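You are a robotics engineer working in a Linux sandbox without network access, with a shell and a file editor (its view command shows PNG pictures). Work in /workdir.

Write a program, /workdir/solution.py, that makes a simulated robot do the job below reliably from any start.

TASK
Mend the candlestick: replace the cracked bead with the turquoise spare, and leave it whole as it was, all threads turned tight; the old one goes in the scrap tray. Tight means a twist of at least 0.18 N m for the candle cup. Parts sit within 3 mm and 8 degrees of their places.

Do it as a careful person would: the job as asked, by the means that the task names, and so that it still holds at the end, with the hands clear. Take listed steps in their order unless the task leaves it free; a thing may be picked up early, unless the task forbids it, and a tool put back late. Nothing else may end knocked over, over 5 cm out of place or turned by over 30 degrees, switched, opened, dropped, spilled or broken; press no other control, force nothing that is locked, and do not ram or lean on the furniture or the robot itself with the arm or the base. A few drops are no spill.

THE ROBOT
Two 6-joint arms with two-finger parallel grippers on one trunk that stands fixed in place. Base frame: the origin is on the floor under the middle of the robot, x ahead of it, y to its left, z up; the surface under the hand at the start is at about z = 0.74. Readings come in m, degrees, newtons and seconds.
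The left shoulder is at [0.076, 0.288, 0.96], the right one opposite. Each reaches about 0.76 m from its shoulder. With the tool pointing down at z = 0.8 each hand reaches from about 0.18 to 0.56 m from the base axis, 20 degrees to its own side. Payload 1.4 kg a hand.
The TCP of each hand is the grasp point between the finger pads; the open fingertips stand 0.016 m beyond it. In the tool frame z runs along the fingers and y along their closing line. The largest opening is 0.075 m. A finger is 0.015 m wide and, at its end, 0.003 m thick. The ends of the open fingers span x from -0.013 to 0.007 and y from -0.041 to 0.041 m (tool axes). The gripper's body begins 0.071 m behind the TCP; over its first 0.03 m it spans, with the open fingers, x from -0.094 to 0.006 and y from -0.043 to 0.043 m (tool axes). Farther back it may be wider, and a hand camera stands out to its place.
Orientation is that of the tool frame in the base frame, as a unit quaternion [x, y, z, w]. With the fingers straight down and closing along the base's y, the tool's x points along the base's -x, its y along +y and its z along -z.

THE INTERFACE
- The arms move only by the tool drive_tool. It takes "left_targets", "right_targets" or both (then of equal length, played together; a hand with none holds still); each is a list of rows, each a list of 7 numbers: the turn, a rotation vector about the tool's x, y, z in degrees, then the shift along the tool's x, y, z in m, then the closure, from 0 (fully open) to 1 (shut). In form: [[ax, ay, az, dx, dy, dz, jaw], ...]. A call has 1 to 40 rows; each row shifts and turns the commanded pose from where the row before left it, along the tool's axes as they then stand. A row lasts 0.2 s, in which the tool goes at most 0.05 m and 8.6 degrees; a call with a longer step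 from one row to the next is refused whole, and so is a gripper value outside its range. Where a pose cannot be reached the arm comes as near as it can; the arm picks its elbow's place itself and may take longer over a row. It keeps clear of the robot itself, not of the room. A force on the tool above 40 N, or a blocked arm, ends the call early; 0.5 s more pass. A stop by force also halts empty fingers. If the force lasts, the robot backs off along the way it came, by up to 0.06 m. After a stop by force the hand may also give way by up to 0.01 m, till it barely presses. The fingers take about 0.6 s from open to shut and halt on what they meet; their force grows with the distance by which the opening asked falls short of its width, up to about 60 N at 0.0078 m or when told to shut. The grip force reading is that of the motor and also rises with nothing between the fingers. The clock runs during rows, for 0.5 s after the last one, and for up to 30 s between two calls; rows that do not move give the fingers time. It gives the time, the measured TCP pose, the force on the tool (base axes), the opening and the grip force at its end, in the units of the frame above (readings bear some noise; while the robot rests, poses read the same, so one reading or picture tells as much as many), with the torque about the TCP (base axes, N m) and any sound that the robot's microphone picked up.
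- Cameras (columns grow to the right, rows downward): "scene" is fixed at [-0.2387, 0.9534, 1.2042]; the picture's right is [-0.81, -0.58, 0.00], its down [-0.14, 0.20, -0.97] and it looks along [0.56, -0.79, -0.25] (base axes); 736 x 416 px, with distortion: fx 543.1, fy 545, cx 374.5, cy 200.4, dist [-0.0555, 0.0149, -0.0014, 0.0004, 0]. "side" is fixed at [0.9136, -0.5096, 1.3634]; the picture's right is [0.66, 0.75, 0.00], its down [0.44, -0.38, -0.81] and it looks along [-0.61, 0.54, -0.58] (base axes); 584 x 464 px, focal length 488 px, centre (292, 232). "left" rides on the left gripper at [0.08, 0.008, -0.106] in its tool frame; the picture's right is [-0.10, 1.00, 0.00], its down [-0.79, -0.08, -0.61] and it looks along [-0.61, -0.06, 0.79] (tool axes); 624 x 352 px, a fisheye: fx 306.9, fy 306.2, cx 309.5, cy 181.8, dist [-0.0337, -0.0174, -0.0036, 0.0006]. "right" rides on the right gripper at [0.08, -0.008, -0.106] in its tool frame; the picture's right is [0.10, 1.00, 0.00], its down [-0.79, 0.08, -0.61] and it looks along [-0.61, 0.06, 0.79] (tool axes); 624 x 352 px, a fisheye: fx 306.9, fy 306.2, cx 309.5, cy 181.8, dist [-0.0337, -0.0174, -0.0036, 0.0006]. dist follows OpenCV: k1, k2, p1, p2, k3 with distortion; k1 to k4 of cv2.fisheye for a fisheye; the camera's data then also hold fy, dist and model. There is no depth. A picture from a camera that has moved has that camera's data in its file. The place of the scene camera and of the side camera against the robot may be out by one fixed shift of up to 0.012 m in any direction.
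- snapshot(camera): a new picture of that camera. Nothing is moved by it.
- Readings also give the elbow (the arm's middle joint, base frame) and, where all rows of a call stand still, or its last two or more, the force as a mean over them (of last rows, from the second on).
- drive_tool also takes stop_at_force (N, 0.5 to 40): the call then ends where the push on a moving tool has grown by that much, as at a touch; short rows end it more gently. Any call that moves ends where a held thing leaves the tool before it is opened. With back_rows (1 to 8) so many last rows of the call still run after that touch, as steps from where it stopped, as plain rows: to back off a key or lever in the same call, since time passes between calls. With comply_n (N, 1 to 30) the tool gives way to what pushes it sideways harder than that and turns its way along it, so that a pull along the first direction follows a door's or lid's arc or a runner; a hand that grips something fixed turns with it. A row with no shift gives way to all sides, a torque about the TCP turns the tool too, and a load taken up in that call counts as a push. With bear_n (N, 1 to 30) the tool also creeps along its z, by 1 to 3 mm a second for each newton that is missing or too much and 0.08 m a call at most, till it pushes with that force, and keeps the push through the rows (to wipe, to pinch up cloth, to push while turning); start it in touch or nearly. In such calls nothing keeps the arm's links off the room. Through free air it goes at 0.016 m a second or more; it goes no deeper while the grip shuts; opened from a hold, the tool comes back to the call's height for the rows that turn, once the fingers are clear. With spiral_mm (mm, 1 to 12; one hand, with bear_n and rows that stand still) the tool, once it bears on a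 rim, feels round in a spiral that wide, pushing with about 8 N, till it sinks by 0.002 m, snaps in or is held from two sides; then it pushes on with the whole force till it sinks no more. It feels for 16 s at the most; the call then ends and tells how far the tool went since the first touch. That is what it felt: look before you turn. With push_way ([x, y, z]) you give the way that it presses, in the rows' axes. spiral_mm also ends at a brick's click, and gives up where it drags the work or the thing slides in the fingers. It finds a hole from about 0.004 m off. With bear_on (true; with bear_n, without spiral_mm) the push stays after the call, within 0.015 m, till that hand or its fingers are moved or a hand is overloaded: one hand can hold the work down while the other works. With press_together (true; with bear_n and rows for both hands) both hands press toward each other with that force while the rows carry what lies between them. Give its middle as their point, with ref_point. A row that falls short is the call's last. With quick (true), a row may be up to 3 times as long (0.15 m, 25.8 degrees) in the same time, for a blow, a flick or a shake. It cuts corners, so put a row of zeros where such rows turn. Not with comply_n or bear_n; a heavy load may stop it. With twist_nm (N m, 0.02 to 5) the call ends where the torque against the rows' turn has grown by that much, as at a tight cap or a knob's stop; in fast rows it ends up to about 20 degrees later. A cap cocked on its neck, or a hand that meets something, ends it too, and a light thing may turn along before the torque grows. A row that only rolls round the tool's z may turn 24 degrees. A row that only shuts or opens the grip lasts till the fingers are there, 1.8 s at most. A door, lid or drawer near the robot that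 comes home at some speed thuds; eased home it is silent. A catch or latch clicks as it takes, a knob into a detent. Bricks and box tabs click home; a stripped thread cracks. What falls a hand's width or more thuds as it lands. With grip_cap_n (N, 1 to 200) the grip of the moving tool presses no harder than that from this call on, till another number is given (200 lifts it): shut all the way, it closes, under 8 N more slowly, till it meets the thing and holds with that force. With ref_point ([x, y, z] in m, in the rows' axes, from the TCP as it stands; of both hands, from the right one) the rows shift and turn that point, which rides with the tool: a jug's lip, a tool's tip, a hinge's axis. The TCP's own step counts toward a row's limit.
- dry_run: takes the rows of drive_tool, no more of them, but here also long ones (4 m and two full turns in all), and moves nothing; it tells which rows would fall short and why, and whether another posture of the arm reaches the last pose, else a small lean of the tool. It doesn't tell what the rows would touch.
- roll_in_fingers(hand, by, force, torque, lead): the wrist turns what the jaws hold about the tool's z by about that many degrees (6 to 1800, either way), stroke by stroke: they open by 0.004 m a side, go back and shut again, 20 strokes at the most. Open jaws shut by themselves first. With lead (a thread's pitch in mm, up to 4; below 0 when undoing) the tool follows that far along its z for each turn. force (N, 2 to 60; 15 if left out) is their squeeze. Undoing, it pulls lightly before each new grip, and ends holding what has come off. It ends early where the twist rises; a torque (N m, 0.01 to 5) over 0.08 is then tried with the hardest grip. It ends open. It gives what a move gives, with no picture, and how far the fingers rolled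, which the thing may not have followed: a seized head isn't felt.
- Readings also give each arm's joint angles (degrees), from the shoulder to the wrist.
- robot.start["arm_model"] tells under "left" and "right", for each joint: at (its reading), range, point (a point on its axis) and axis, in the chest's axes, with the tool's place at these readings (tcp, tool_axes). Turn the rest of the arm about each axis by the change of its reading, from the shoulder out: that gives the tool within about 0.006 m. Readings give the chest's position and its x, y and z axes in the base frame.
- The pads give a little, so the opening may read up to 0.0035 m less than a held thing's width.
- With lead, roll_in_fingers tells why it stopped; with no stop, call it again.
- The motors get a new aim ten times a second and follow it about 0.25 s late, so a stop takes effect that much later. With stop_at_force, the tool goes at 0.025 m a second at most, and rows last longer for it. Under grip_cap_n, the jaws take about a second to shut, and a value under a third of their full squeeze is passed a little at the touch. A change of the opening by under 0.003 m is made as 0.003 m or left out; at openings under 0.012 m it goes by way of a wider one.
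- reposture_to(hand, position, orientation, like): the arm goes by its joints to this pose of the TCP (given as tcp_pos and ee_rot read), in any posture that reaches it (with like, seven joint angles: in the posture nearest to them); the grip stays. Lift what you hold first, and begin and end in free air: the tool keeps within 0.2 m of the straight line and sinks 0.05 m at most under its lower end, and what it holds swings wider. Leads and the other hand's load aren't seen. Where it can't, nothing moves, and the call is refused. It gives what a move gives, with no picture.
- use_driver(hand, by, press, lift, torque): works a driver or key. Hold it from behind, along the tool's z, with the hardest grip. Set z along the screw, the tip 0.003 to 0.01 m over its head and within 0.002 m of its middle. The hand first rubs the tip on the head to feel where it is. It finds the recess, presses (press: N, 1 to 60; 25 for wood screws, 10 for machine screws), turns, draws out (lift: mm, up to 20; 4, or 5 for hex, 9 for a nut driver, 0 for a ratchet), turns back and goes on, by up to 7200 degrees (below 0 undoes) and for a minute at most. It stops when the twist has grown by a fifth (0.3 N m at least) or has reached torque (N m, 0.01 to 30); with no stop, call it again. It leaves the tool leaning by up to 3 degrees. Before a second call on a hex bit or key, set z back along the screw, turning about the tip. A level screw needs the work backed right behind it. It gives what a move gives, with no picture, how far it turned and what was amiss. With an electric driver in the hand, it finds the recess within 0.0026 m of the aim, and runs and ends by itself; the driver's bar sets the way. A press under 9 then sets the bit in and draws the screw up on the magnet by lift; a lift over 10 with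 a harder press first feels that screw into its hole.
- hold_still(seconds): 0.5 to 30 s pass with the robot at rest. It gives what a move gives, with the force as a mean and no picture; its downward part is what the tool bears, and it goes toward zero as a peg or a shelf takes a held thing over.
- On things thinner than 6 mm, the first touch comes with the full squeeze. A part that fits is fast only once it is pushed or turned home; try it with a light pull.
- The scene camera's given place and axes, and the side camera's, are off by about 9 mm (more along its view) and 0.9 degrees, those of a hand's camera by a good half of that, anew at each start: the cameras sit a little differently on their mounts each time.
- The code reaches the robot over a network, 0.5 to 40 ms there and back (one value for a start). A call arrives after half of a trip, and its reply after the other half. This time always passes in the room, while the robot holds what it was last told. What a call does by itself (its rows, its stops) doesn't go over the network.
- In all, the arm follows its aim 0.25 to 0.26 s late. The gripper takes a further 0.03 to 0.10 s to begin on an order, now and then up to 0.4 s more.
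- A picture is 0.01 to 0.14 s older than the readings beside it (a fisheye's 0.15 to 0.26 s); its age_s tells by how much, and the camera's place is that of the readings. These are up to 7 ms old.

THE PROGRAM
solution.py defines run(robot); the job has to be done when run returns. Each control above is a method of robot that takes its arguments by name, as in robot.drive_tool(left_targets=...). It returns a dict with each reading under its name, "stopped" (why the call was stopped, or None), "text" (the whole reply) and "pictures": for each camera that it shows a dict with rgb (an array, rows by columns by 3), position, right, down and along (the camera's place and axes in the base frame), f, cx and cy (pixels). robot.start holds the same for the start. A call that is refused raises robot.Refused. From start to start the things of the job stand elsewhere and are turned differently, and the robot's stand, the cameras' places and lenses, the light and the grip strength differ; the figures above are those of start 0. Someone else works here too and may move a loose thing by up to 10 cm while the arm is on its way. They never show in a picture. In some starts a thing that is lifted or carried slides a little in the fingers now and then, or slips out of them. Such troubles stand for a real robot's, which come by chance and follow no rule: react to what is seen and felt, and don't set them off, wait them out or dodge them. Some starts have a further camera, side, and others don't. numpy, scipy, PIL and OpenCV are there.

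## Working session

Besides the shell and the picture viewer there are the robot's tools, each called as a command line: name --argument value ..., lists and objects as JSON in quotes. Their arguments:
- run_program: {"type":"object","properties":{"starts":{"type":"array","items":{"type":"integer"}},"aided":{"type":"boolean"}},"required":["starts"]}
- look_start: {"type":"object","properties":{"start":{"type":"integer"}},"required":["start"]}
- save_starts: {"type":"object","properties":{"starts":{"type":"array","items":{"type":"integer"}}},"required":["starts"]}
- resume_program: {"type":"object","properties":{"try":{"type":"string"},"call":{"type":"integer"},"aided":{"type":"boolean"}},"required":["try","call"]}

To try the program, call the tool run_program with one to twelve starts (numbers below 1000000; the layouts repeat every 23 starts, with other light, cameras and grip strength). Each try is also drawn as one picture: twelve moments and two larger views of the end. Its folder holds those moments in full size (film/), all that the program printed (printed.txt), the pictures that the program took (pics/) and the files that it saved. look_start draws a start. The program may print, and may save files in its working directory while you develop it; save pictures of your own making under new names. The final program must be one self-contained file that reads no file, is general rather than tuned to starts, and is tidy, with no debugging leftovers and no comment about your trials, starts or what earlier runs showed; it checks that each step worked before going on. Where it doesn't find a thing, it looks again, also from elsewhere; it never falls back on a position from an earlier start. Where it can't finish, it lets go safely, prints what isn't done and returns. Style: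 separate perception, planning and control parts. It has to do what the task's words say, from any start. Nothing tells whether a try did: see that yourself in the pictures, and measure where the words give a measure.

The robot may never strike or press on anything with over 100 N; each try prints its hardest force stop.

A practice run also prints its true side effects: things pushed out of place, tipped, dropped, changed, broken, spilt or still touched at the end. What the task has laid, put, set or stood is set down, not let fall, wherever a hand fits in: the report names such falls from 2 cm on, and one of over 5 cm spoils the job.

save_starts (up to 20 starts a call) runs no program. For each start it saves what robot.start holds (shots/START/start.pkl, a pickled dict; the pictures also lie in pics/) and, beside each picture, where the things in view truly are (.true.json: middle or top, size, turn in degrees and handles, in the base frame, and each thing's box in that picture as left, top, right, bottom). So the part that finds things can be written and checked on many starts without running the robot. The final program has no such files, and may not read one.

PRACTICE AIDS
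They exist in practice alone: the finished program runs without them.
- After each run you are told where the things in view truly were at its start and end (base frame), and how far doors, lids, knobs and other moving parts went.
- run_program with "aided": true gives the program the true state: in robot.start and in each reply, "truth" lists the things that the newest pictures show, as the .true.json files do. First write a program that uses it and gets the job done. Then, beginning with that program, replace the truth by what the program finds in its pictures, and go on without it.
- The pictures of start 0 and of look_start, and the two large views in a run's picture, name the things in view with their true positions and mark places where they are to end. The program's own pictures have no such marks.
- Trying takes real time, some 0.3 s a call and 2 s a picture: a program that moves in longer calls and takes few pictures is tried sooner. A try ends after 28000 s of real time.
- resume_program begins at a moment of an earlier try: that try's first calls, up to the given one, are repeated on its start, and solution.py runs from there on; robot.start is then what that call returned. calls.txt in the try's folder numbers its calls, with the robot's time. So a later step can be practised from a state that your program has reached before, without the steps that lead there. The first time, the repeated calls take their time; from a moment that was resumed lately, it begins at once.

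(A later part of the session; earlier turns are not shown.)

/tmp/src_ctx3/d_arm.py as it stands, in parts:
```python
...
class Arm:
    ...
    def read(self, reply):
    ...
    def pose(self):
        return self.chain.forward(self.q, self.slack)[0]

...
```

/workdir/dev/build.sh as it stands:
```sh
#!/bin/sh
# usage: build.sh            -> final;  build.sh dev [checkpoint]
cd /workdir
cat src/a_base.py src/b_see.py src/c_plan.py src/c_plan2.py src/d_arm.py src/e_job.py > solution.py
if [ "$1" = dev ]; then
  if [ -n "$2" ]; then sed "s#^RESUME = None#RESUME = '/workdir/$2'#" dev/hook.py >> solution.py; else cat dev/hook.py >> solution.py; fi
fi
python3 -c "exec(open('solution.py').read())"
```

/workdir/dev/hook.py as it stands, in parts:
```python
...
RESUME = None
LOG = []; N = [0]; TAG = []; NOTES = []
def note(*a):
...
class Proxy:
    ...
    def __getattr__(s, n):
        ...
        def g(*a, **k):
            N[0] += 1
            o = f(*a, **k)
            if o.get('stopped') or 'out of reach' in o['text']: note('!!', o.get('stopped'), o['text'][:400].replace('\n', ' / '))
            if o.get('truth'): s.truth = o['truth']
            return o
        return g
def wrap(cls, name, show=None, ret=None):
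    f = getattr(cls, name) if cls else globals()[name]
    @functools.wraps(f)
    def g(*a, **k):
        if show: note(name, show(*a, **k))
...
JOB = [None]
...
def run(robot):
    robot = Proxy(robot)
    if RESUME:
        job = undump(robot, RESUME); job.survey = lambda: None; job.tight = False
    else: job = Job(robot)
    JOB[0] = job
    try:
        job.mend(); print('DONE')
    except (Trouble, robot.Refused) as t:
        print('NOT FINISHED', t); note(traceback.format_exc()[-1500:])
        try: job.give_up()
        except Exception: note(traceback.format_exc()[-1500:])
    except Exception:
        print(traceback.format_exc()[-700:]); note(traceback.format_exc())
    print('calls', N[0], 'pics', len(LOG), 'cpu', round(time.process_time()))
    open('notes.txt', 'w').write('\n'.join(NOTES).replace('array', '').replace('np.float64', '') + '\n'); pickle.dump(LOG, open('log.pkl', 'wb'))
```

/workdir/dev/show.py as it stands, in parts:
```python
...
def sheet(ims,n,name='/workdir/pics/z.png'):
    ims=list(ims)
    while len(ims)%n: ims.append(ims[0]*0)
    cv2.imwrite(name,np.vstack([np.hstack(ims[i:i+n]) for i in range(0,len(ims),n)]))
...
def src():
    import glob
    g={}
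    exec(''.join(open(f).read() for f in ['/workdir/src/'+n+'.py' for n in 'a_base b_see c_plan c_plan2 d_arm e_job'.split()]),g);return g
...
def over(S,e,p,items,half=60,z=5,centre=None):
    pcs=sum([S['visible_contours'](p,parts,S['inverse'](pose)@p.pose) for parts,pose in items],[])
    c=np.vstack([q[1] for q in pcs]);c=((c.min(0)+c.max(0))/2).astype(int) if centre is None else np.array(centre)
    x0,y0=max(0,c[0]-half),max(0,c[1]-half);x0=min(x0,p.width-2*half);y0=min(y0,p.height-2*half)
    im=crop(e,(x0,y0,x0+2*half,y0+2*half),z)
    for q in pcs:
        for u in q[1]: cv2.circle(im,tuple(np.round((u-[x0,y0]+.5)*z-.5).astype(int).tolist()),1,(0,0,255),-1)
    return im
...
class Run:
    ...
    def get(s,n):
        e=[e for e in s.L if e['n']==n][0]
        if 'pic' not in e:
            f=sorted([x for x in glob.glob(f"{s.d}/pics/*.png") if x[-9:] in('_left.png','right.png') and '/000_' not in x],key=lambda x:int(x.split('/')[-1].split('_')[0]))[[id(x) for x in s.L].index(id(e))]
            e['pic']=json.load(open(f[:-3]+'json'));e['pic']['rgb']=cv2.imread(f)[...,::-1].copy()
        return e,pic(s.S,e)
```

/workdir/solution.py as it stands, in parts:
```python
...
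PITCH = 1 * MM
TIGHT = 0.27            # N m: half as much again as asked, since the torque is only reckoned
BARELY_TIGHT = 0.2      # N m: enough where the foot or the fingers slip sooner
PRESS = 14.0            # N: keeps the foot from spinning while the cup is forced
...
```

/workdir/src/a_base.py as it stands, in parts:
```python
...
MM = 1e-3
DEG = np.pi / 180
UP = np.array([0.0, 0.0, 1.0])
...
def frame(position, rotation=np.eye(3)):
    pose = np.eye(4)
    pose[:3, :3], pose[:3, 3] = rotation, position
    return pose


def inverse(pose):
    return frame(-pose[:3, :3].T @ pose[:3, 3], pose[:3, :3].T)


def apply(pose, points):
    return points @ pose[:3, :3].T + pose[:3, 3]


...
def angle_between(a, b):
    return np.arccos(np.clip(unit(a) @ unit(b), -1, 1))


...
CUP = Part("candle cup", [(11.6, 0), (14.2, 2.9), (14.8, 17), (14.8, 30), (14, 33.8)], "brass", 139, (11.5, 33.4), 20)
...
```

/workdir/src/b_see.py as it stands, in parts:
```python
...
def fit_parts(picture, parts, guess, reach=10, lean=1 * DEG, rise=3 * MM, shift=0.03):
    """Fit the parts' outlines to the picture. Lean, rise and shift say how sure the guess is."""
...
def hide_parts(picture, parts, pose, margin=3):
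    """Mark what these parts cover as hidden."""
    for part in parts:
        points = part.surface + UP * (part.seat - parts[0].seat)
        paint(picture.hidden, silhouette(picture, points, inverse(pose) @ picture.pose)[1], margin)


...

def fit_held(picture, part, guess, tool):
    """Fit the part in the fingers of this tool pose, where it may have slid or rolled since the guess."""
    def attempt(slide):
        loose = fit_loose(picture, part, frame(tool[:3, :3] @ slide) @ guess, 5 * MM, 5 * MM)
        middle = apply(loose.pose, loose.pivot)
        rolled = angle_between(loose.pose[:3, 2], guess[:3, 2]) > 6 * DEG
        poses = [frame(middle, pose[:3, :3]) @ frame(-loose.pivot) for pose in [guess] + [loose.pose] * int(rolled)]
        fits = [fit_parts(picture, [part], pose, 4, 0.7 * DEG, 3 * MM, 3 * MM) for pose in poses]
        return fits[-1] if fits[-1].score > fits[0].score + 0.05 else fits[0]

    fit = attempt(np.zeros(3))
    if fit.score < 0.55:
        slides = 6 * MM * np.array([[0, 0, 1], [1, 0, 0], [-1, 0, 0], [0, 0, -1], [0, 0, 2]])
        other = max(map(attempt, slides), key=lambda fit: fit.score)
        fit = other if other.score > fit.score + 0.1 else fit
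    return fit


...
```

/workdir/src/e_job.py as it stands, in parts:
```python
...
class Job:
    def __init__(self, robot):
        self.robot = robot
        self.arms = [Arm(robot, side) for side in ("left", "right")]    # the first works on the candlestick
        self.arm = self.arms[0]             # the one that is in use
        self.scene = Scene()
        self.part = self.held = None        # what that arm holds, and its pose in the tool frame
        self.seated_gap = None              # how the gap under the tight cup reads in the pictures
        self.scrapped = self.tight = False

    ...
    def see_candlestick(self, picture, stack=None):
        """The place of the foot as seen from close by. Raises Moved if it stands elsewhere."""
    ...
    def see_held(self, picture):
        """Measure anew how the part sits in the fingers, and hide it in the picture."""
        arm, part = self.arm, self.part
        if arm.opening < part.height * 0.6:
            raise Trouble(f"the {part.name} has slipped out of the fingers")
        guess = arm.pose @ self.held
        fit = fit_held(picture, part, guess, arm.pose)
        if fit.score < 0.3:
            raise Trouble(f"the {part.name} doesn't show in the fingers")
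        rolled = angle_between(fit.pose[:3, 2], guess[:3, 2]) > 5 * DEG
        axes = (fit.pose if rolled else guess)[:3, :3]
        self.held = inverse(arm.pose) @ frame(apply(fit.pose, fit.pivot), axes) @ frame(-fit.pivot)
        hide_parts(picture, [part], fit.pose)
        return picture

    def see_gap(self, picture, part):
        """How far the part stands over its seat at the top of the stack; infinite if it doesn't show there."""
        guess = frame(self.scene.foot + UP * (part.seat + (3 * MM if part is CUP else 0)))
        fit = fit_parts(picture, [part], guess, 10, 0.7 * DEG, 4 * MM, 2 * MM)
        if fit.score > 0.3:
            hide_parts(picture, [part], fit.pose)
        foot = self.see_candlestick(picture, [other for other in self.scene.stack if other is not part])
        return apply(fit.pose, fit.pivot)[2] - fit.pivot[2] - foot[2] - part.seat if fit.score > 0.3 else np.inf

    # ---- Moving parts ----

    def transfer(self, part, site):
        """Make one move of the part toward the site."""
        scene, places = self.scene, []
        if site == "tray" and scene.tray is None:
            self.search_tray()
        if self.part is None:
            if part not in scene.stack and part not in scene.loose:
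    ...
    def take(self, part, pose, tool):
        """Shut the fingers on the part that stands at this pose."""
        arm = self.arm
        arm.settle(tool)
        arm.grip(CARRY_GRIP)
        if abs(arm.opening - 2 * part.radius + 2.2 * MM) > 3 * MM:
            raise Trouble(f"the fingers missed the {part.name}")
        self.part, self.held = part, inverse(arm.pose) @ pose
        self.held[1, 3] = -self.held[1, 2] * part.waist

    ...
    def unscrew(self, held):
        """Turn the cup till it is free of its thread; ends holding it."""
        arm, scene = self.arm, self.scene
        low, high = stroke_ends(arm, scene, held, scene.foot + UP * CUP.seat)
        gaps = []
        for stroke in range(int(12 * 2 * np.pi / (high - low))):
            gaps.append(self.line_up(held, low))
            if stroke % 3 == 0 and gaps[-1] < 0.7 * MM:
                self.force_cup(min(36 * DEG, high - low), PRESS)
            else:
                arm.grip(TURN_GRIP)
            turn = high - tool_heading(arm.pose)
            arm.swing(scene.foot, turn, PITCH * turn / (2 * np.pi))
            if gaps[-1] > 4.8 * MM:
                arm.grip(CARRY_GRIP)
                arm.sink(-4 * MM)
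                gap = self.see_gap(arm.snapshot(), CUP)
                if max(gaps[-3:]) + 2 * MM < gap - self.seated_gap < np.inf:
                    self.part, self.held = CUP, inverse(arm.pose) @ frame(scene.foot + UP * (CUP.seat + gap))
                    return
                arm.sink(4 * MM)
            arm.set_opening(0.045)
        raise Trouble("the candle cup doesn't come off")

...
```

```bash
cd /workdir; grep -v fit_held runs/025_start100/notes.txt | head -64 | cut -c1-130
```

```text
[376] ===== transfer candle cup rod cpu 0
[376]   plan_transfer -> ('right', 'tilt', 14, 'yaw', 48, 'rod', ([ 369.4, -184.5,  883.9]))
[376]   plan_transfer -> ('right', 'tilt', 14, 'yaw', 48, 'rod', ([ 369.4, -184.5,  883.9]))
[376]   pick_up 
[383]     take -> ((27.2), ([0.6, 0.4, 0.5]))
[385]   put_on 
[387]       miss -> (([ -0.1,   1. , -16.5]), ([ 6. ,  0.4, 21.7]), ([-0.1,  0.2]))
[389]       miss -> (([ 1. , -0.6, -1.8]), ([ 6.3,  0.5, 21.4]), ([0.4, 0. ]))
[391]       miss -> (([ 0.1, -0.6, -1.8]), ([ 6.3,  0.5, 21.4]), ([ 0.2, -0. ]))
[393]       miss -> (([-0.7, -0.7, -1.8]), ([ 6.2,  0.5, 21.5]), ([ 0.1, -0.1]))
[395]       miss -> (([1.4, 0.2, 1.5]), ([ 7.3,  0.3, 20.5]), ([1.5, 0.5]))
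[397]       miss -> (([2.2, 0.4, 0.9]), ([ 8. ,  0.4, 19.8]), ([1.6, 0.5]))
[398]     thread -> False
[399]       miss -> (([ 0.2, -0.4, -5. ]), ([ 8. ,  0.3, 19.8]), ([-0.6, -0.4]))
[401]       miss -> (([-0.1, -0.1, -3.2]), ([ 8.4,  0.4, 19.3]), ([-0., -0.]))
[403]       miss -> (([ 1.1, -0.2,  0.2]), ([ 8.6,  0.4, 19.1]), ([0.6, 0.1]))
[405]       miss -> (([-0.5, -0.6,  0.2]), ([ 8.6,  0.4, 19.1]), ([ 0.3, -0.1]))
[407]       miss -> (([-0.1, -0.5, -2.8]), ([ 8.9,  0.4, 18.8]), ([0.7, 0.1]))
[409]       miss -> (([-0. , -0.4, -3. ]), ([ 8.9,  0.4, 18.6]), ([1. , 0.2]))
[410]     thread -> False
[411]       miss -> (([-2.4, -1.3, -6.2]), ([ 8. ,  0.3, 19.7]), ([-0.8, -0.4]))
[413]       miss -> (([ 1.3,  0.2, -1.8]), ([ 8.2,  0.4, 19.5]), ([ 0.2, -0.1]))
[415]       miss -> (([-2.4, -0.9, -2. ]), ([ 8.3,  0.4, 19.4]), ([-0.6, -0.4]))
[417]       miss -> (([-1.4, -1.1, -2.7]), ([ 8.5,  0.4, 19.1]), ([ 0.2, -0.1]))
[419]       miss -> (([-1.4, -1.1, -2.7]), ([ 8.6,  0.4, 19. ]), ([0.4, 0. ]))
[420]     thread -> False
[421]       miss -> (([-5.4, -2.4, -6.6]), ([ 6.6,  0.3, 21.2]), ([-1.6, -0.8]))
[423]       miss -> (([ 1.3,  0.1, -2.5]), ([ 7.5,  0.3, 20.3]), ([ 0.1, -0.2]))
[425]       miss -> (([ 2.1,  0.4, -0.2]), ([ 7.8,  0.3, 19.9]), ([ 0.6, -0. ]))
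[427]       miss -> (([ 2.4,  0.6, -1.1]), ([ 8.7,  0.5, 18.9]), ([0.4, 0. ]))
[429]       miss -> (([ 1.7,  0.8, -1.2]), ([ 8.9,  0.4, 18.6]), ([0.2, 0.1]))
[431]       miss -> (([ 0.9,  0.5, -1. ]), ([ 8.6,  0.4, 19. ]), ([0.1, 0. ]))
[433]       miss -> (([2.2, 1. , 1. ]), ([ 8.3,  0.4, 19.8]), ([0.9, 0.3]))
[435]       miss -> (([2.1, 0.9, 1.1]), ([ 8.2,  0.4, 19.9]), ([1. , 0.3]))
[436]     thread -> False
[437]       miss -> (([-0.5, -0.1, -5. ]), ([ 8. ,  0.4, 20.2]), ([-1.3, -0.6]))
[439]       miss -> (([ 1.8,  0.9, -1.9]), ([ 7.9,  0.4, 20.3]), ([ 0.2, -0. ]))
[441]       miss -> (([-0.1,  0.2, -2.3]), ([ 8.1,  0.4, 20.1]), ([-0.3, -0.2]))
[443]       miss -> (([ 0.3,  0.3, -0.1]), ([ 8. ,  0.4, 20.2]), ([ 0.1, -0. ]))
[445]       miss -> (([ 0.7, -0.7, -0.1]), ([ 8.1,  0.4, 20.1]), ([ 0.2, -0.3]))
[447]       miss -> (([ 0.3, -0.5, -0.6]), ([ 8.4,  0.4, 19.7]), ([ 0. , -0.3]))
[449]       miss -> (([ 0.4, -0.4, -0.7]), ([ 8.6,  0.4, 19.5]), ([-0. , -0.3]))
[451]       miss -> (([ 0.4, -0.4, -0.8]), ([ 8.5,  0.4, 19.5]), ([-0. , -0.3]))
[453]       miss -> (([-0.4, -0.7, -0.7]), ([ 8.4,  0.4, 19.7]), ([-0.2, -0.3]))
[455]       miss -> (([-0.2, -0.6, -1.9]), ([ 8.3,  0.4, 19.8]), ([0.7, 0. ]))
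[457]       miss -> (([-0.3, -0.7, -1.9]), ([ 8.2,  0.4, 19.9]), ([1.2, 0.2]))
[458]     thread -> False
[458]   put_on RAISED Trouble the candle cup won't go onto the rod
[458] ===== recover candle cup cpu 9
[460]   ===== transfer candle cup table cpu 9
[460]     set_down (([280. , -55. , 744.9]), 0, 'table')
[464]       let_go (([-91.6, 127.8,  -0.9]), ([-1.7, -1.2,  1.4]))
[468]     set_down -> [-1.  -1.6 -2. ]
[468] ===== transfer candle cup rod cpu 9
[468]   plan_transfer -> ('right', 'tilt', 14, 'yaw', 48, 'rod', ([ 371.1, -183.7,  883.9]))
[468]   plan_transfer -> ('right', 'tilt', 14, 'yaw', 48, 'rod', ([ 371.1, -183.7,  883.9]))
[468]   pick_up 
[475]     take -> ((27.2), ([0.1, 0.5, 0.4]))
[477]   put_on 
[479]       miss -> (([ -0.4,   2.2, -17.2]), ([ 7. ,  0.4, 21.4]), ([0. , 0.1]))
[481]       miss -> (([ 1.3, -0.4, -1.1]), ([ 7.1,  0.4, 21.3]), ([ 0.3, -0. ]))
[483]       miss -> (([-0.2, -0.5, -1.3]), ([ 7.4,  0.4, 21.1]), ([-0.1, -0.1]))
[485]       miss -> (([2. , 1. , 1.2]), ([ 8.6,  0.3, 19.8]), ([1.3, 0.5]))
[487]       miss -> (([2.5, 1.2, 0.8]), ([ 9.1,  0.3, 19.3]), ([1.4, 0.5]))
```

```bash
cd /workdir/dev; cat > t4.py <<'E'
from show import *
S=src();globals().update(S)
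R=Run(S,'025_start100')
ims=[]
for n in (385,387,393,395,397,399,405,409):
    e,p=R.get(n); g=e['tool']@e['held'];f=fit_held(p,CUP,g,e['tool'])
    ims.append(over(S,e,p,[([CUP],f.pose)],60,4,(312,158)))
sheet(ims,4)
E
python3 t4.py; grep fit_held ../runs/025_start100/notes.txt | head -14 | cut -c1-100
```

```text
[385]       fit_held -> ((0.98), ([-0.1,  0.4, -0.4]), 0)
[387]           fit_held -> ((0.65), ([ 0.5,  0. , -0.6]), 0)
[389]           fit_held -> ((0.59), ([ 0.3,  0.1, -0.3]), 0)
[391]           fit_held -> ((0.56), ([ 0., -0., -0.]), 0)
[393]           fit_held -> ((0.58), ([-0.1, -0. ,  0.1]), 0)
[395]           fit_held -> ((0.58), ([ 1.1, -0.2, -1. ]), 0)
[397]           fit_held -> ((0.59), ([ 0.7,  0. , -0.8]), 0)
[399]           fit_held -> ((0.48), ([-0.1, -0. ,  0.1]), 0)
[401]           fit_held -> ((0.52), ([ 0.4,  0.1, -0.5]), 0)
[403]           fit_held -> ((0.55), ([ 0.2,  0. , -0.3]), 0)
[405]           fit_held -> ((0.55), ([ 0., -0., -0.]), 0)
[407]           fit_held -> ((0.57), ([ 0.2,  0. , -0.3]), 0)
[409]           fit_held -> ((0.58), ([ 0.1, -0. , -0.1]), 0)
[411]           fit_held -> ((0.53), ([-0.9, -0.1,  1.1]), 0)
```

View /workdir/pics/z.png

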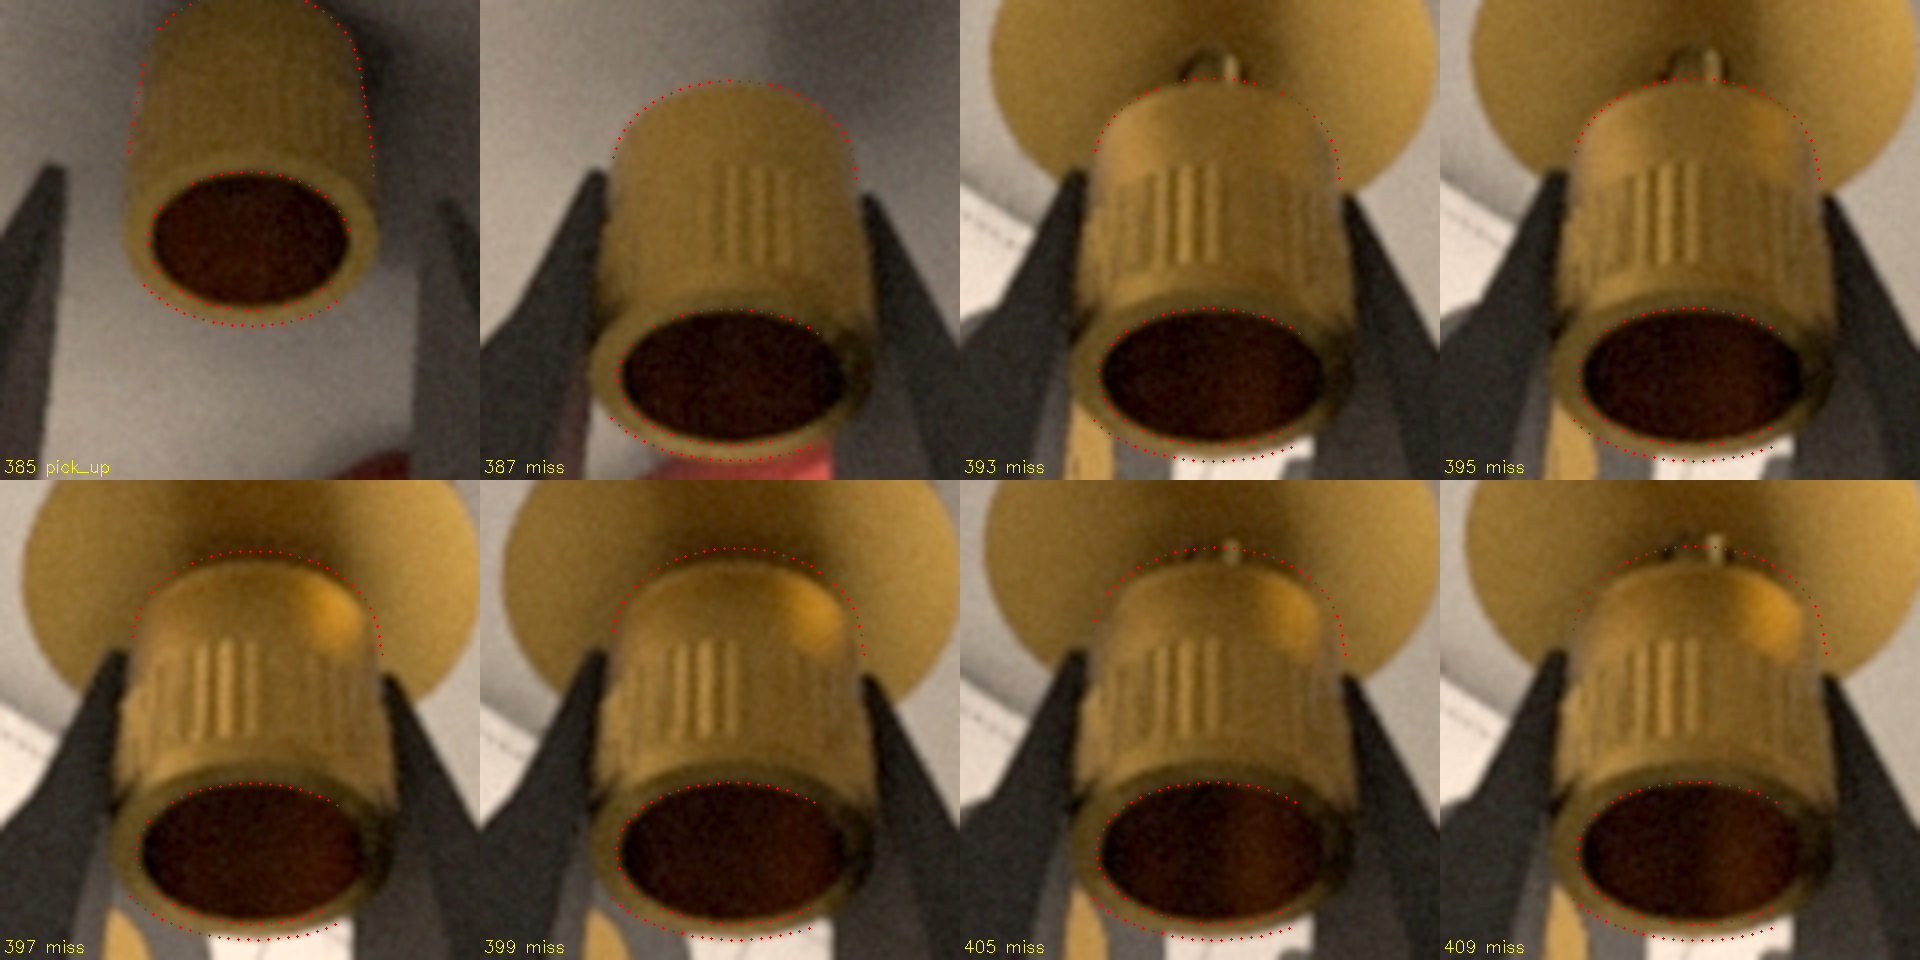

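```bash
cd /workdir; ls runs/025_start100/pics | grep png | head -8; ls runs/023_start100/pics | grep png | head -8; cat > dev/ed.py <<'E'
def sub(f,pairs):
    f='/workdir/'+f;s=open(f).read()
    for a,b in pairs:
        assert s.count(a)==1,(f,a,s.count(a))
        s=s.replace(a,b)
    open(f,'w').write(s)
def between(f,a,b,new):
    f='/workdir/'+f;s=open(f).read();i=s.index(a);j=s.index(b,i) if b else len(s)
    open(f,'w').write(s[:i]+new+s[j:])
E
cd dev; python3 - <<'E'
from ed import *
sub('src/b_see.py',[("def fit_held(",'''def on_upright(picture, point, anchor):
    """Where the camera's ray through the point passes the upright line through the anchor."""
    ray = point - picture.pose[:3, 3]
    return point + ray * ((anchor - point)[:2] @ ray[:2]) / (ray[:2] @ ray[:2] + 1e-6)


def fit_held(''')])
between('src/e_job.py',"        rolled = angle_between(fit.pose[:3, 2], guess[:3, 2]) > 5 * DEG","    # ---- Moving parts",'''        rolled = angle_between(fit.pose[:3, 2], guess[:3, 2]) > 5 * DEG
        middle = apply(fit.pose, fit.pivot)
        self.held_score = fit.score if rolled else max(fit.score, self.held_score)
        if fit.score < 0.85 * self.held_score:      # a poorer fit tells the part's direction, but not its distance
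            middle = on_upright(picture, middle, apply(guess, fit.pivot))
        self.held = inverse(arm.pose) @ frame(middle, (fit.pose if rolled else guess)[:3, :3]) @ frame(-fit.pivot)
        hide_parts(picture, [part], fit.pose)
        return picture

    def see_gap(self, picture, part):
        """How far the part stands over its seat at the top of the stack; infinite if it doesn't show there."""
        guess = frame(self.scene.foot + UP * (part.seat + (3 * MM if part is CUP else 0)))
        fit = fit_parts(picture, [part], guess, 10, 0.7 * DEG, 4 * MM, 2 * MM)
        if fit.score > 0.3:
            hide_parts(picture, [part], fit.pose)
        foot = self.see_candlestick(picture, [other for other in self.scene.stack if other is not part])
        middle = on_upright(picture, apply(fit.pose, fit.pivot), foot)
        return middle[2] - fit.pivot[2] - foot[2] - part.seat if fit.score > 0.3 else np.inf

''')
sub('src/e_job.py',[("        self.seated_gap = None  ","        self.held_score = 0.0               # the score of the fit that gave this pose\n        self.seated_gap = None  "),
("        self.part = self.held = None\n\n    def pick_up","        self.part = self.held = None\n\n    def pick_up"),
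("        self.part, self.held = part, inverse(arm.pose) @ pose\n","        self.part, self.held, self.held_score = part, inverse(arm.pose) @ pose, 0.0\n"),
("                    self.part, self.held = CUP, inverse(arm.pose) @ frame(scene.foot + UP * (CUP.seat + gap))\n","                    pose = frame(scene.foot + UP * (CUP.seat + gap))\n                    self.part, self.held, self.held_score = CUP, inverse(arm.pose) @ pose, 0.8\n")])
E
cd ..; sh dev/build.sh dev runs/023_start100/ck376.pkl
```

```text
426_right.png
429_right.png
431_right.png
435_right.png
437_right.png
439_right.png
441_right.png
443_right.png
000_left.png
000_right.png
000_scene.png
000_side.png
001_left.png
002_right.png
003_scene.png
004_side.png
```

resume_program --try "023_start100" --call 376

```text
start 100: the program ran to its end; ended at 973 s after 164 calls; force stops 0; side effects: candle cup is still touched; picture: runs/026_start100/film.png
truly, at the start (base frame, m): candlestick foot middle [0.359, -0.183, 0.814], turned 74.0 degrees; brass spacer middle [0.359, -0.183, 0.78], turned 74.0 degrees; lapis globe middle [0.359, -0.183, 0.804], turned 74.0 degrees; turquoise spare middle [0.398, -0.309, 0.759], turned 82.0 degrees; howlite rondelle middle [0.359, -0.183, 0.86], turned 74.0 degrees; drip pan middle [0.359, -0.183, 0.873], turned 74.0 degrees; candle cup middle [0.359, -0.183, 0.896], turned 74.0 degrees; cracked bead middle [0.359, -0.183, 0.838], turned 74.0 degrees; scrap tray top [0.343, 0.11, 0.744], turned -76.0 degrees; malachite spare middle [0.389, -0.372, 0.756], turned 82.0 degrees; spares dish middle [0.39, -0.368, 0.746], turned -98.0 degrees; amethyst spare middle [0.38, -0.432, 0.756], turned 82.0 degrees; scrap tray middle [0.343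, 0.11, 0.755], turned -76.0 degrees; polishing cloth middle [0.53, 0.45, 0.758], its own corners [[0.582, 0.526, 0.741], [0.531, 0.533, 0.748], [0.507, 0.356, 0.741], [0.613, 0.436, 0.753]], 29% lying open
truly, at the end (base frame, m): candlestick foot middle [0.359, -0.184, 0.814], turned 137.0 degrees; brass spacer middle [0.358, -0.184, 0.78], turned 136.0 degrees; lapis globe middle [0.358, -0.184, 0.804], turned 136.0 degrees; turquoise spare middle [0.358, -0.184, 0.838], turned 157.0 degrees; howlite rondelle middle [0.359, -0.183, 0.86], turned 137.0 degrees; drip pan middle [0.359, -0.184, 0.873], turned 137.0 degrees; candle cup middle [0.359, -0.184, 0.896], turned 99.0 degrees; cracked bead middle [0.338, 0.115, 0.759], turned 116.0 degrees; scrap tray top [0.343, 0.11, 0.744], turned -76.0 degrees; malachite spare middle [0.389, -0.372, 0.756], turned 82.0 degrees; spares dish middle [0.39, -0.368, 0.746], turned -98.0 degrees; amethyst spare middle [0.38, -0.432, 0.756], turned 82.0 degrees; scrap tray middle [0.343, 0.11, 0.755], turned -76.0 degrees; candlestick leaflet middle [0.683, -0.027, 0.873], turned -109.0 degrees; polishing cloth middle [0.53, 0.45, 0.758], its own corners [[0.582, 0.526, 0.741], [0.531, 0.533, 0.748], [0.507, 0.356, 0.741], [0.613, 0.436, 0.753]], 29% lying open
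Traceback (most recent call last):
  File "solution.py", line 1826, in run
    job.mend(); print('DONE')
    ~~~~~~~~^^
  File "solution.py", line 1149, in mend
    self.tighten()
    ~~~~~~~~~~~~^^
  File "solution.py", line 1797, in g
    try: return f(s, *a)
                ~^^^^^^^
  File "solution.py", line 1640, in tighten
    peaks += [max(twists)] * (max(twists) > 0.14)
             ~~~~~~~~~~~~~~^~~~~~~~~~~~~~~~~~~~~~
TypeError: can't multiply sequence by non-int of type 'numpy.bool'

calls 540 pics 24 cpu 6
```

```bash
cd /workdir; grep -v fit_held runs/026_start100/notes.txt | head -44 | cut -c1-190; tail -3 runs/026_start100/calls.txt | cut -c1-400
```

```text
[376] ===== transfer candle cup rod cpu 0
[376]   plan_transfer -> ('right', 'tilt', 14, 'yaw', 48, 'rod', ([ 369.4, -184.5,  883.9]))
[376]   plan_transfer -> ('right', 'tilt', 14, 'yaw', 48, 'rod', ([ 369.4, -184.5,  883.9]))
[376]   pick_up 
[383]     take -> ((27.2), ([0.1, 0.6, 0.5]))
[385]   put_on 
[387]       miss -> (([ -1.7,   0.6, -15.8]), ([ 5.3,  0.5, 22.5]), ([-0.4,  0.2]))
[389]       miss -> (([ 1.1, -0.7, -1.2]), ([ 5.3,  0.5, 22.5]), ([0.5, 0.1]))
[391]       miss -> (([-0.7, -0.6, -1.3]), ([ 5.3,  0.5, 22.5]), ([0.2, 0. ]))
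[393]       miss -> (([-0.7,  0.1,  3.3]), ([ 5.4,  0.4, 22.7]), ([1.5, 0.5]))
[393]     thread -> True
[393]     start_thread 
[393]       stroke_ends -> [-75.  75.]
[395]     let_go (([ -0.3,  -1.1, 143.6]), ([-1.7, -1.4, -2.3]))
[399]     see_gap -> ((7.2), ([ 367.5, -186.5]))
[399] ===== tighten cpu 2
[405]   stroke_ends -> [-75.  75.]
[407]     see_gap -> ((6.6), ([ 367.5, -186.2]))
[414]     see_gap -> ((6.0), ([ 367.6, -185.8]))
[419]     see_gap -> ((5.7), ([ 366.9, -185.7]))
[425]     see_gap -> ((5.2), ([ 366.5, -185.7]))
[432]     see_gap -> ((4.8), ([ 365.4, -185.7]))
[440]     see_gap -> ((4.4), ([ 365.2, -186.4]))
[448]     see_gap -> ((3.9), ([ 365.4, -186.2]))
[453]     see_gap -> ((3.5), ([ 365.3, -186.2]))
[460]     see_gap -> ((3.0), ([ 364.9, -185.3]))
[466]     see_gap -> ((2.6), ([ 364.9, -185.9]))
[473]     see_gap -> ((2.3), ([ 365. , -185.8]))
[479]     see_gap -> ((1.8), ([ 365.1, -185.9]))
[486]     see_gap -> ((1.4), ([ 365. , -185.9]))
[494]     see_gap -> ((0.9), ([ 365. , -185.3]))
[540]   force_cup -> ([14.0, 0.06], '-2 0 -1 3 3 -1 4 -1 1 4 3 8 9 12 9 14 15 20 22 24 26 27 27 28')
[540] Traceback (most recent call last):
  File "solution.py", line 1826, in run
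    job.mend(); print('DONE')
    ~~~~~~~~^^
  File "solution.py", line 1149, in mend
    self.tighten()
    ~~~~~~~~~~~~^^
  File "solution.py", line 1797, in g
    try: return f(s, *a)
                ~^^^^^^^
  File "solution.py", line 1640, in tighten
    peaks += [max(twists)] * (max(twists) > 0.14)
538 971.1 s drive_tool
539 971.8 s drive_tool
540 972.7 s drive_tool
```

```bash
cd /workdir/dev; python3 - <<'E'
from ed import *
sub('src/e_job.py',[("                peaks += [max(twists)] * (max(twists) > 0.14)\n","                if max(twists) > 0.14:\n                    peaks.append(max(twists))\n")])
sub('dev/hook.py',[("            if o.get('truth'): s.truth = o['truth']\n","""            if o.get('truth'):
                s.truth = o['truth']
                if TAG and TAG[-1] in ('force_cup', 'start_thread', 'tighten') and n == 'drive_tool':
                    T = {t['name']: t for t in o['truth']}; sd = JOB[0].arm.side
                    g = lambda k: [v for kk, v in T.get(k, {}).items() if 'turn' in kk]
                    TR.append((N[0], TAG[-1], g('candle cup'), g('candlestick foot'), o[sd + '_wrist_torque'], o[sd + '_contact_force'], o[sd + '_grip_width'], o[sd + '_joint angles'][-1])); s.ex = o['truth']
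"""),("LOG = []; N = [0]","TR = []; LOG = []; N = [0]"),("    print('calls', N[0]","    if TR: open('tr.txt', 'w').write('\\n'.join(map(str, TR)) + '\\n' + str(robot.ex))\n    print('calls', N[0]")])
E
cd ..; sh dev/build.sh dev runs/026_start100/ck399.pkl
```

```text
(no output)
```

resume_program --try "026_start100" --call 399 --aided true

```text
start 100: the program ran to its end; ended at 966 s after 130 calls; force stops 0; side effects: none; picture: runs/027_start100/film.png
truly, at the start (base frame, m): candlestick foot middle [0.359, -0.183, 0.814], turned 74.0 degrees; brass spacer middle [0.359, -0.183, 0.78], turned 74.0 degrees; lapis globe middle [0.359, -0.183, 0.804], turned 74.0 degrees; turquoise spare middle [0.398, -0.309, 0.759], turned 82.0 degrees; howlite rondelle middle [0.359, -0.183, 0.86], turned 74.0 degrees; drip pan middle [0.359, -0.183, 0.873], turned 74.0 degrees; candle cup middle [0.359, -0.183, 0.896], turned 74.0 degrees; cracked bead middle [0.359, -0.183, 0.838], turned 74.0 degrees; scrap tray top [0.343, 0.11, 0.744], turned -76.0 degrees; malachite spare middle [0.389, -0.372, 0.756], turned 82.0 degrees; spares dish middle [0.39, -0.368, 0.746], turned -98.0 degrees; amethyst spare middle [0.38, -0.432, 0.756], turned 82.0 degrees; scrap tray middle [0.343, 0.11, 0.755], turned -76.0 degrees; polishing cloth middle [0.53, 0.45, 0.758], its own corners [[0.582, 0.526, 0.741], [0.531, 0.533, 0.748], [0.507, 0.356, 0.741], [0.613, 0.436, 0.753]], 29% lying open
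truly, at the end (base frame, m): candlestick foot middle [0.361, -0.185, 0.814], turned 149.0 degrees; brass spacer middle [0.361, -0.186, 0.78], turned 148.0 degrees; lapis globe middle [0.361, -0.186, 0.804], turned 148.0 degrees; turquoise spare middle [0.362, -0.186, 0.838], turned 169.0 degrees; howlite rondelle middle [0.361, -0.185, 0.86], turned 147.0 degrees; drip pan middle [0.361, -0.185, 0.873], turned 147.0 degrees; candle cup middle [0.361, -0.185, 0.896], turned 116.0 degrees; cracked bead middle [0.338, 0.115, 0.759], turned 116.0 degrees; scrap tray top [0.343, 0.11, 0.744], turned -76.0 degrees; malachite spare middle [0.389, -0.372, 0.756], turned 82.0 degrees; amethyst spare middle [0.38, -0.432, 0.756], turned 82.0 degrees; spares dish middle [0.39, -0.368, 0.746], turned -98.0 degrees; polishing cloth middle [0.53, 0.45, 0.758], its own corners [[0.582, 0.526, 0.741], [0.531, 0.533, 0.748], [0.507, 0.356, 0.741], [0.613, 0.436, 0.753]], 29% lying open; scrap tray middle [0.343, 0.11, 0.755], turned -76.0 degrees
DONE
calls 529 pics 18 cpu 5
```

```bash
cd /workdir; grep -v fit_held runs/027_start100/notes.txt | tail -7 | cut -c1-190; head -n -1 runs/027_start100/tr.txt | tr -d "'[](),"  | awk 'NR<30 && NR%3==0 || NR>=30' | cut -c1-100; tail -1 runs/027_start100/tr.txt | cut -c1-500
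```

```text
[473]     see_gap -> ((2.2), ([ 367.2, -185.9]))
[478]     see_gap -> ((1.8), ([ 366.9, -185.6]))
[484]     see_gap -> ((1.5), ([ 367.6, -186.5]))
[492]     see_gap -> ((0.8), ([ 367. , -185.6]))
[523]   force_cup -> ([14.0, 0.06], '0 3 5 -1 6 3 5 3 8 6 14 7 14 16 19 20 21 28')
[526]   see_gap -> ((1.2), ([ 368.2, -185.9]))
[526] inspect 
405 tighten   -0.08 0.02 0.02 1.8 -0.3 0.2 0.0454 -0.6
413 tighten   0.0 0.01 0.0 0.5 -0.6 0.0 0.0454 73.6
420 tighten   -0.01 0.03 0.01 -0.9 -0.1 0.3 0.0454 73.6
425 tighten   0.01 -0.06 0.02 -2.9 -2.0 -0.8 0.0445 73.1
431 tighten   0.02 -0.01 -0.01 -0.5 -0.2 0.2 0.0454 73.4
436 tighten   0.01 -0.02 0.03 -0.6 -0.8 -0.1 0.0454 72.9
442 tighten   -0.01 0.02 -0.02 -0.2 0.3 -0.2 0.0445 73.1
450 tighten   0.03 0.0 0.08 -1.2 -0.8 -0.6 0.0454 73.0
457 tighten   -0.01 0.0 0.06 -2.0 -0.3 -1.0 0.0454 72.9
465 tighten   0.04 0.02 0.07 -1.5 -0.8 -0.6 0.0445 72.6
469 tighten   -0.01 -0.02 -0.02 1.9 0.9 0.2 0.0275 -75.0
470 tighten   -0.02 0.16 0.03 1.7 0.9 0.3 0.0275 73.3
471 tighten   0.03 -0.01 0.02 0.1 0.5 0.5 0.0454 73.2
474 tighten   0.04 -0.17 0.02 0.7 -0.2 0.3 0.0275 -75.0
475 tighten   0.02 0.04 0.06 0.0 0.1 -0.5 0.0275 73.3
476 tighten   0.0 0.01 0.05 -0.2 0.9 0.2 0.0454 73.3
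480 tighten   0.01 -0.1 -0.01 0.4 0.6 0.0 0.0275 -75.0
481 tighten   0.03 0.06 0.02 0.4 -0.5 -0.2 0.0275 73.1
482 tighten   -0.01 -0.02 0.05 -2.0 -1.2 -0.1 0.0445 73.4
488 tighten   0.01 -0.21 0.02 -0.9 -0.2 0.6 0.0275 -74.8
489 tighten   0.01 0.06 0.02 0.2 -0.4 -0.3 0.0275 72.9
490 tighten   0.02 -0.04 0.03 -0.3 -0.1 -1.2 0.0454 72.9
494 force_cup   0.01 -0.13 0.04 -0.2 -0.3 0.8 0.0272 -74.7
495 force_cup   0.08 -0.02 -0.01 2.3 1.0 13.2 0.0272 -74.8
496 force_cup   0.16 -0.53 0.06 0.1 -0.7 12.9 0.0272 -69.6
497 force_cup   0.11 -0.11 0.09 1.7 -0.1 13.6 0.0272 -63.3
498 force_cup   0.01 0.11 0.11 4.6 1.4 14.3 0.0272 -57.4
499 force_cup   0.07 -0.17 0.05 0.9 0.5 13.7 0.0272 -51.5
500 force_cup   0.06 -0.08 0.12 2.4 0.5 13.3 0.0272 -45.5
501 force_cup   0.0 0.02 0.09 2.8 0.7 13.5 0.0272 -39.5
502 force_cup   0.06 0.05 0.11 3.3 -0.2 14.3 0.0272 -33.5
503 force_cup   0.08 -0.09 0.09 0.9 0.4 13.8 0.0272 -27.9
504 force_cup   -0.02 0.01 0.14 2.4 1.1 12.5 0.0272 -22.2
505 force_cup   -0.02 -0.15 0.12 2.2 1.1 13.7 0.0272 -19.2
506 force_cup   0.07 -0.11 0.2 -0.3 0.2 12.9 0.0272 -13.7
507 force_cup   -0.01 0.05 0.13 2.8 0.6 15.9 0.0272 -11.0
508 force_cup   -0.06 0.09 0.2 2.7 0.0 13.0 0.0272 -5.3
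509 force_cup   0.08 -0.05 0.22 -0.4 -0.8 12.2 0.0272 -2.7
510 force_cup   0.01 -0.01 0.25 0.3 -0.1 11.8 0.0272 0.0
511 force_cup   0.06 -0.12 0.31 0.2 0.5 12.8 0.0272 2.8
512 force_cup   -0.01 -0.09 0.27 -0.7 0.6 12.7 0.0272 2.8
513 force_cup   -0.03 -0.08 0.23 0.2 -0.3 13.0 0.0272 2.9
514 force_cup   0.01 -0.11 0.22 0.2 -0.7 11.7 0.0272 3.0
515 force_cup   0.14 -0.07 0.29 0.9 -1.6 12.3 0.0272 5.9
516 force_cup   0.02 -0.13 0.31 0.1 -0.8 12.0 0.0272 6.0
517 force_cup   0.05 -0.06 0.25 0.0 -1.2 12.0 0.0272 6.1
518 force_cup   0.03 -0.08 0.24 1.1 -0.8 12.9 0.0272 6.2
519 force_cup   0.01 0.14 0.39 3.1 0.1 13.2 0.0272 8.3
520 force_cup   -0.04 0.06 0.34 2.7 0.7 12.0 0.0272 8.4
521 force_cup   -0.17 0.04 0.33 2.8 0.7 12.9 0.0272 8.6
522 force_cup   -0.12 0.05 0.28 2.8 0.4 12.5 0.0272 8.7
523 force_cup   -0.11 -0.11 -0.03 -1.7 0.4 -1.8 0.0272 8.6
524 tighten   0.0 -0.02 0.04 0.2 -0.2 0.1 0.0451 8.8
525 tighten   0.01 -0.05 0.05 -2.3 -0.3 -1.2 0.0451 8.5
[{'name': 'candlestick foot', 'centre': [0.361, -0.185, 0.814], 'size': [0.1, 0.1, 0.148], 'yaw': 149.0, 'tilt': 0, 'foot_top_z': [0.74, 0.888]}, {'name': 'brass spacer', 'centre': [0.361, -0.186, 0.78], 'size': [0.028, 0.028, 0.012], 'yaw': 148.0, 'tilt': 0, 'foot_top_z': [0.774, 0.786]}, {'name': 'lapis globe', 'centre': [0.361, -0.186, 0.804], 'size': [0.044, 0.044, 0.037], 'yaw': 148.0, 'tilt': 0, 'foot_top_z': [0.786, 0.823]}, {'name': 'turquoise spare', 'centre': [0.362, -0.186, 0.838], 's
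```

```bash
cd /workdir; sed -i "s/if 'turn' in kk\]/if kk == 'yaw']/" dev/hook.py; sh dev/build.sh dev runs/026_start100/ck399.pkl; sed -i 's/^TIGHT = 0.27 /TIGHT = 0.55 /; s/^BARELY_TIGHT = 0.2 /BARELY_TIGHT = 0.45 /' solution.py; grep -n "^TIGHT\|^BARELY" solution.py
```

```text
1114:TIGHT = 0.55            # N m: half as much again as asked, since the torque is only reckoned
1115:BARELY_TIGHT = 0.45      # N m: enough where the foot or the fingers slip sooner
```

resume_program --try "026_start100" --call 399 --aided true

```text
start 100: the program ran to its end; ended at 1164 s after 312 calls; force stops 0; side effects: none; picture: runs/028_start100/film.png
truly, at the start (base frame, m): candlestick foot middle [0.359, -0.183, 0.814], turned 74.0 degrees; brass spacer middle [0.359, -0.183, 0.78], turned 74.0 degrees; lapis globe middle [0.359, -0.183, 0.804], turned 74.0 degrees; turquoise spare middle [0.398, -0.309, 0.759], turned 82.0 degrees; howlite rondelle middle [0.359, -0.183, 0.86], turned 74.0 degrees; drip pan middle [0.359, -0.183, 0.873], turned 74.0 degrees; candle cup middle [0.359, -0.183, 0.896], turned 74.0 degrees; cracked bead middle [0.359, -0.183, 0.838], turned 74.0 degrees; scrap tray top [0.343, 0.11, 0.744], turned -76.0 degrees; malachite spare middle [0.389, -0.372, 0.756], turned 82.0 degrees; spares dish middle [0.39, -0.368, 0.746], turned -98.0 degrees; amethyst spare middle [0.38, -0.432, 0.756], turned 82.0 degrees; scrap tray middle [0.343, 0.11, 0.755], turned -76.0 degrees; polishing cloth middle [0.53, 0.45, 0.758], its own corners [[0.582, 0.526, 0.741], [0.531, 0.533, 0.748], [0.507, 0.356, 0.741], [0.613, 0.436, 0.753]], 29% lying open
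truly, at the end (base frame, m): candlestick foot middle [0.36, -0.181, 0.814], turned 81.0 degrees; brass spacer middle [0.359, -0.181, 0.78], turned 79.0 degrees; lapis globe middle [0.359, -0.181, 0.804], turned 77.0 degrees; turquoise spare middle [0.359, -0.181, 0.838], turned 96.0 degrees; howlite rondelle middle [0.359, -0.181, 0.86], turned 74.0 degrees; drip pan middle [0.359, -0.181, 0.873], turned 72.0 degrees; candle cup middle [0.36, -0.181, 0.896], turned -140.0 degrees; cracked bead middle [0.338, 0.115, 0.759], turned 116.0 degrees; scrap tray top [0.343, 0.11, 0.744], turned -76.0 degrees; malachite spare middle [0.389, -0.372, 0.756], turned 82.0 degrees; amethyst spare middle [0.38, -0.432, 0.756], turned 82.0 degrees; spares dish middle [0.39, -0.368, 0.746], turned -98.0 degrees; polishing cloth middle [0.53, 0.45, 0.758], its own corners [[0.582, 0.526, 0.741], [0.531, 0.533, 0.748], [0.507, 0.356, 0.741], [0.613, 0.436, 0.753]], 29% lying open; scrap tray middle [0.343, 0.11, 0.755], turned -76.0 degrees
DONE
calls 711 pics 25 cpu 7
```

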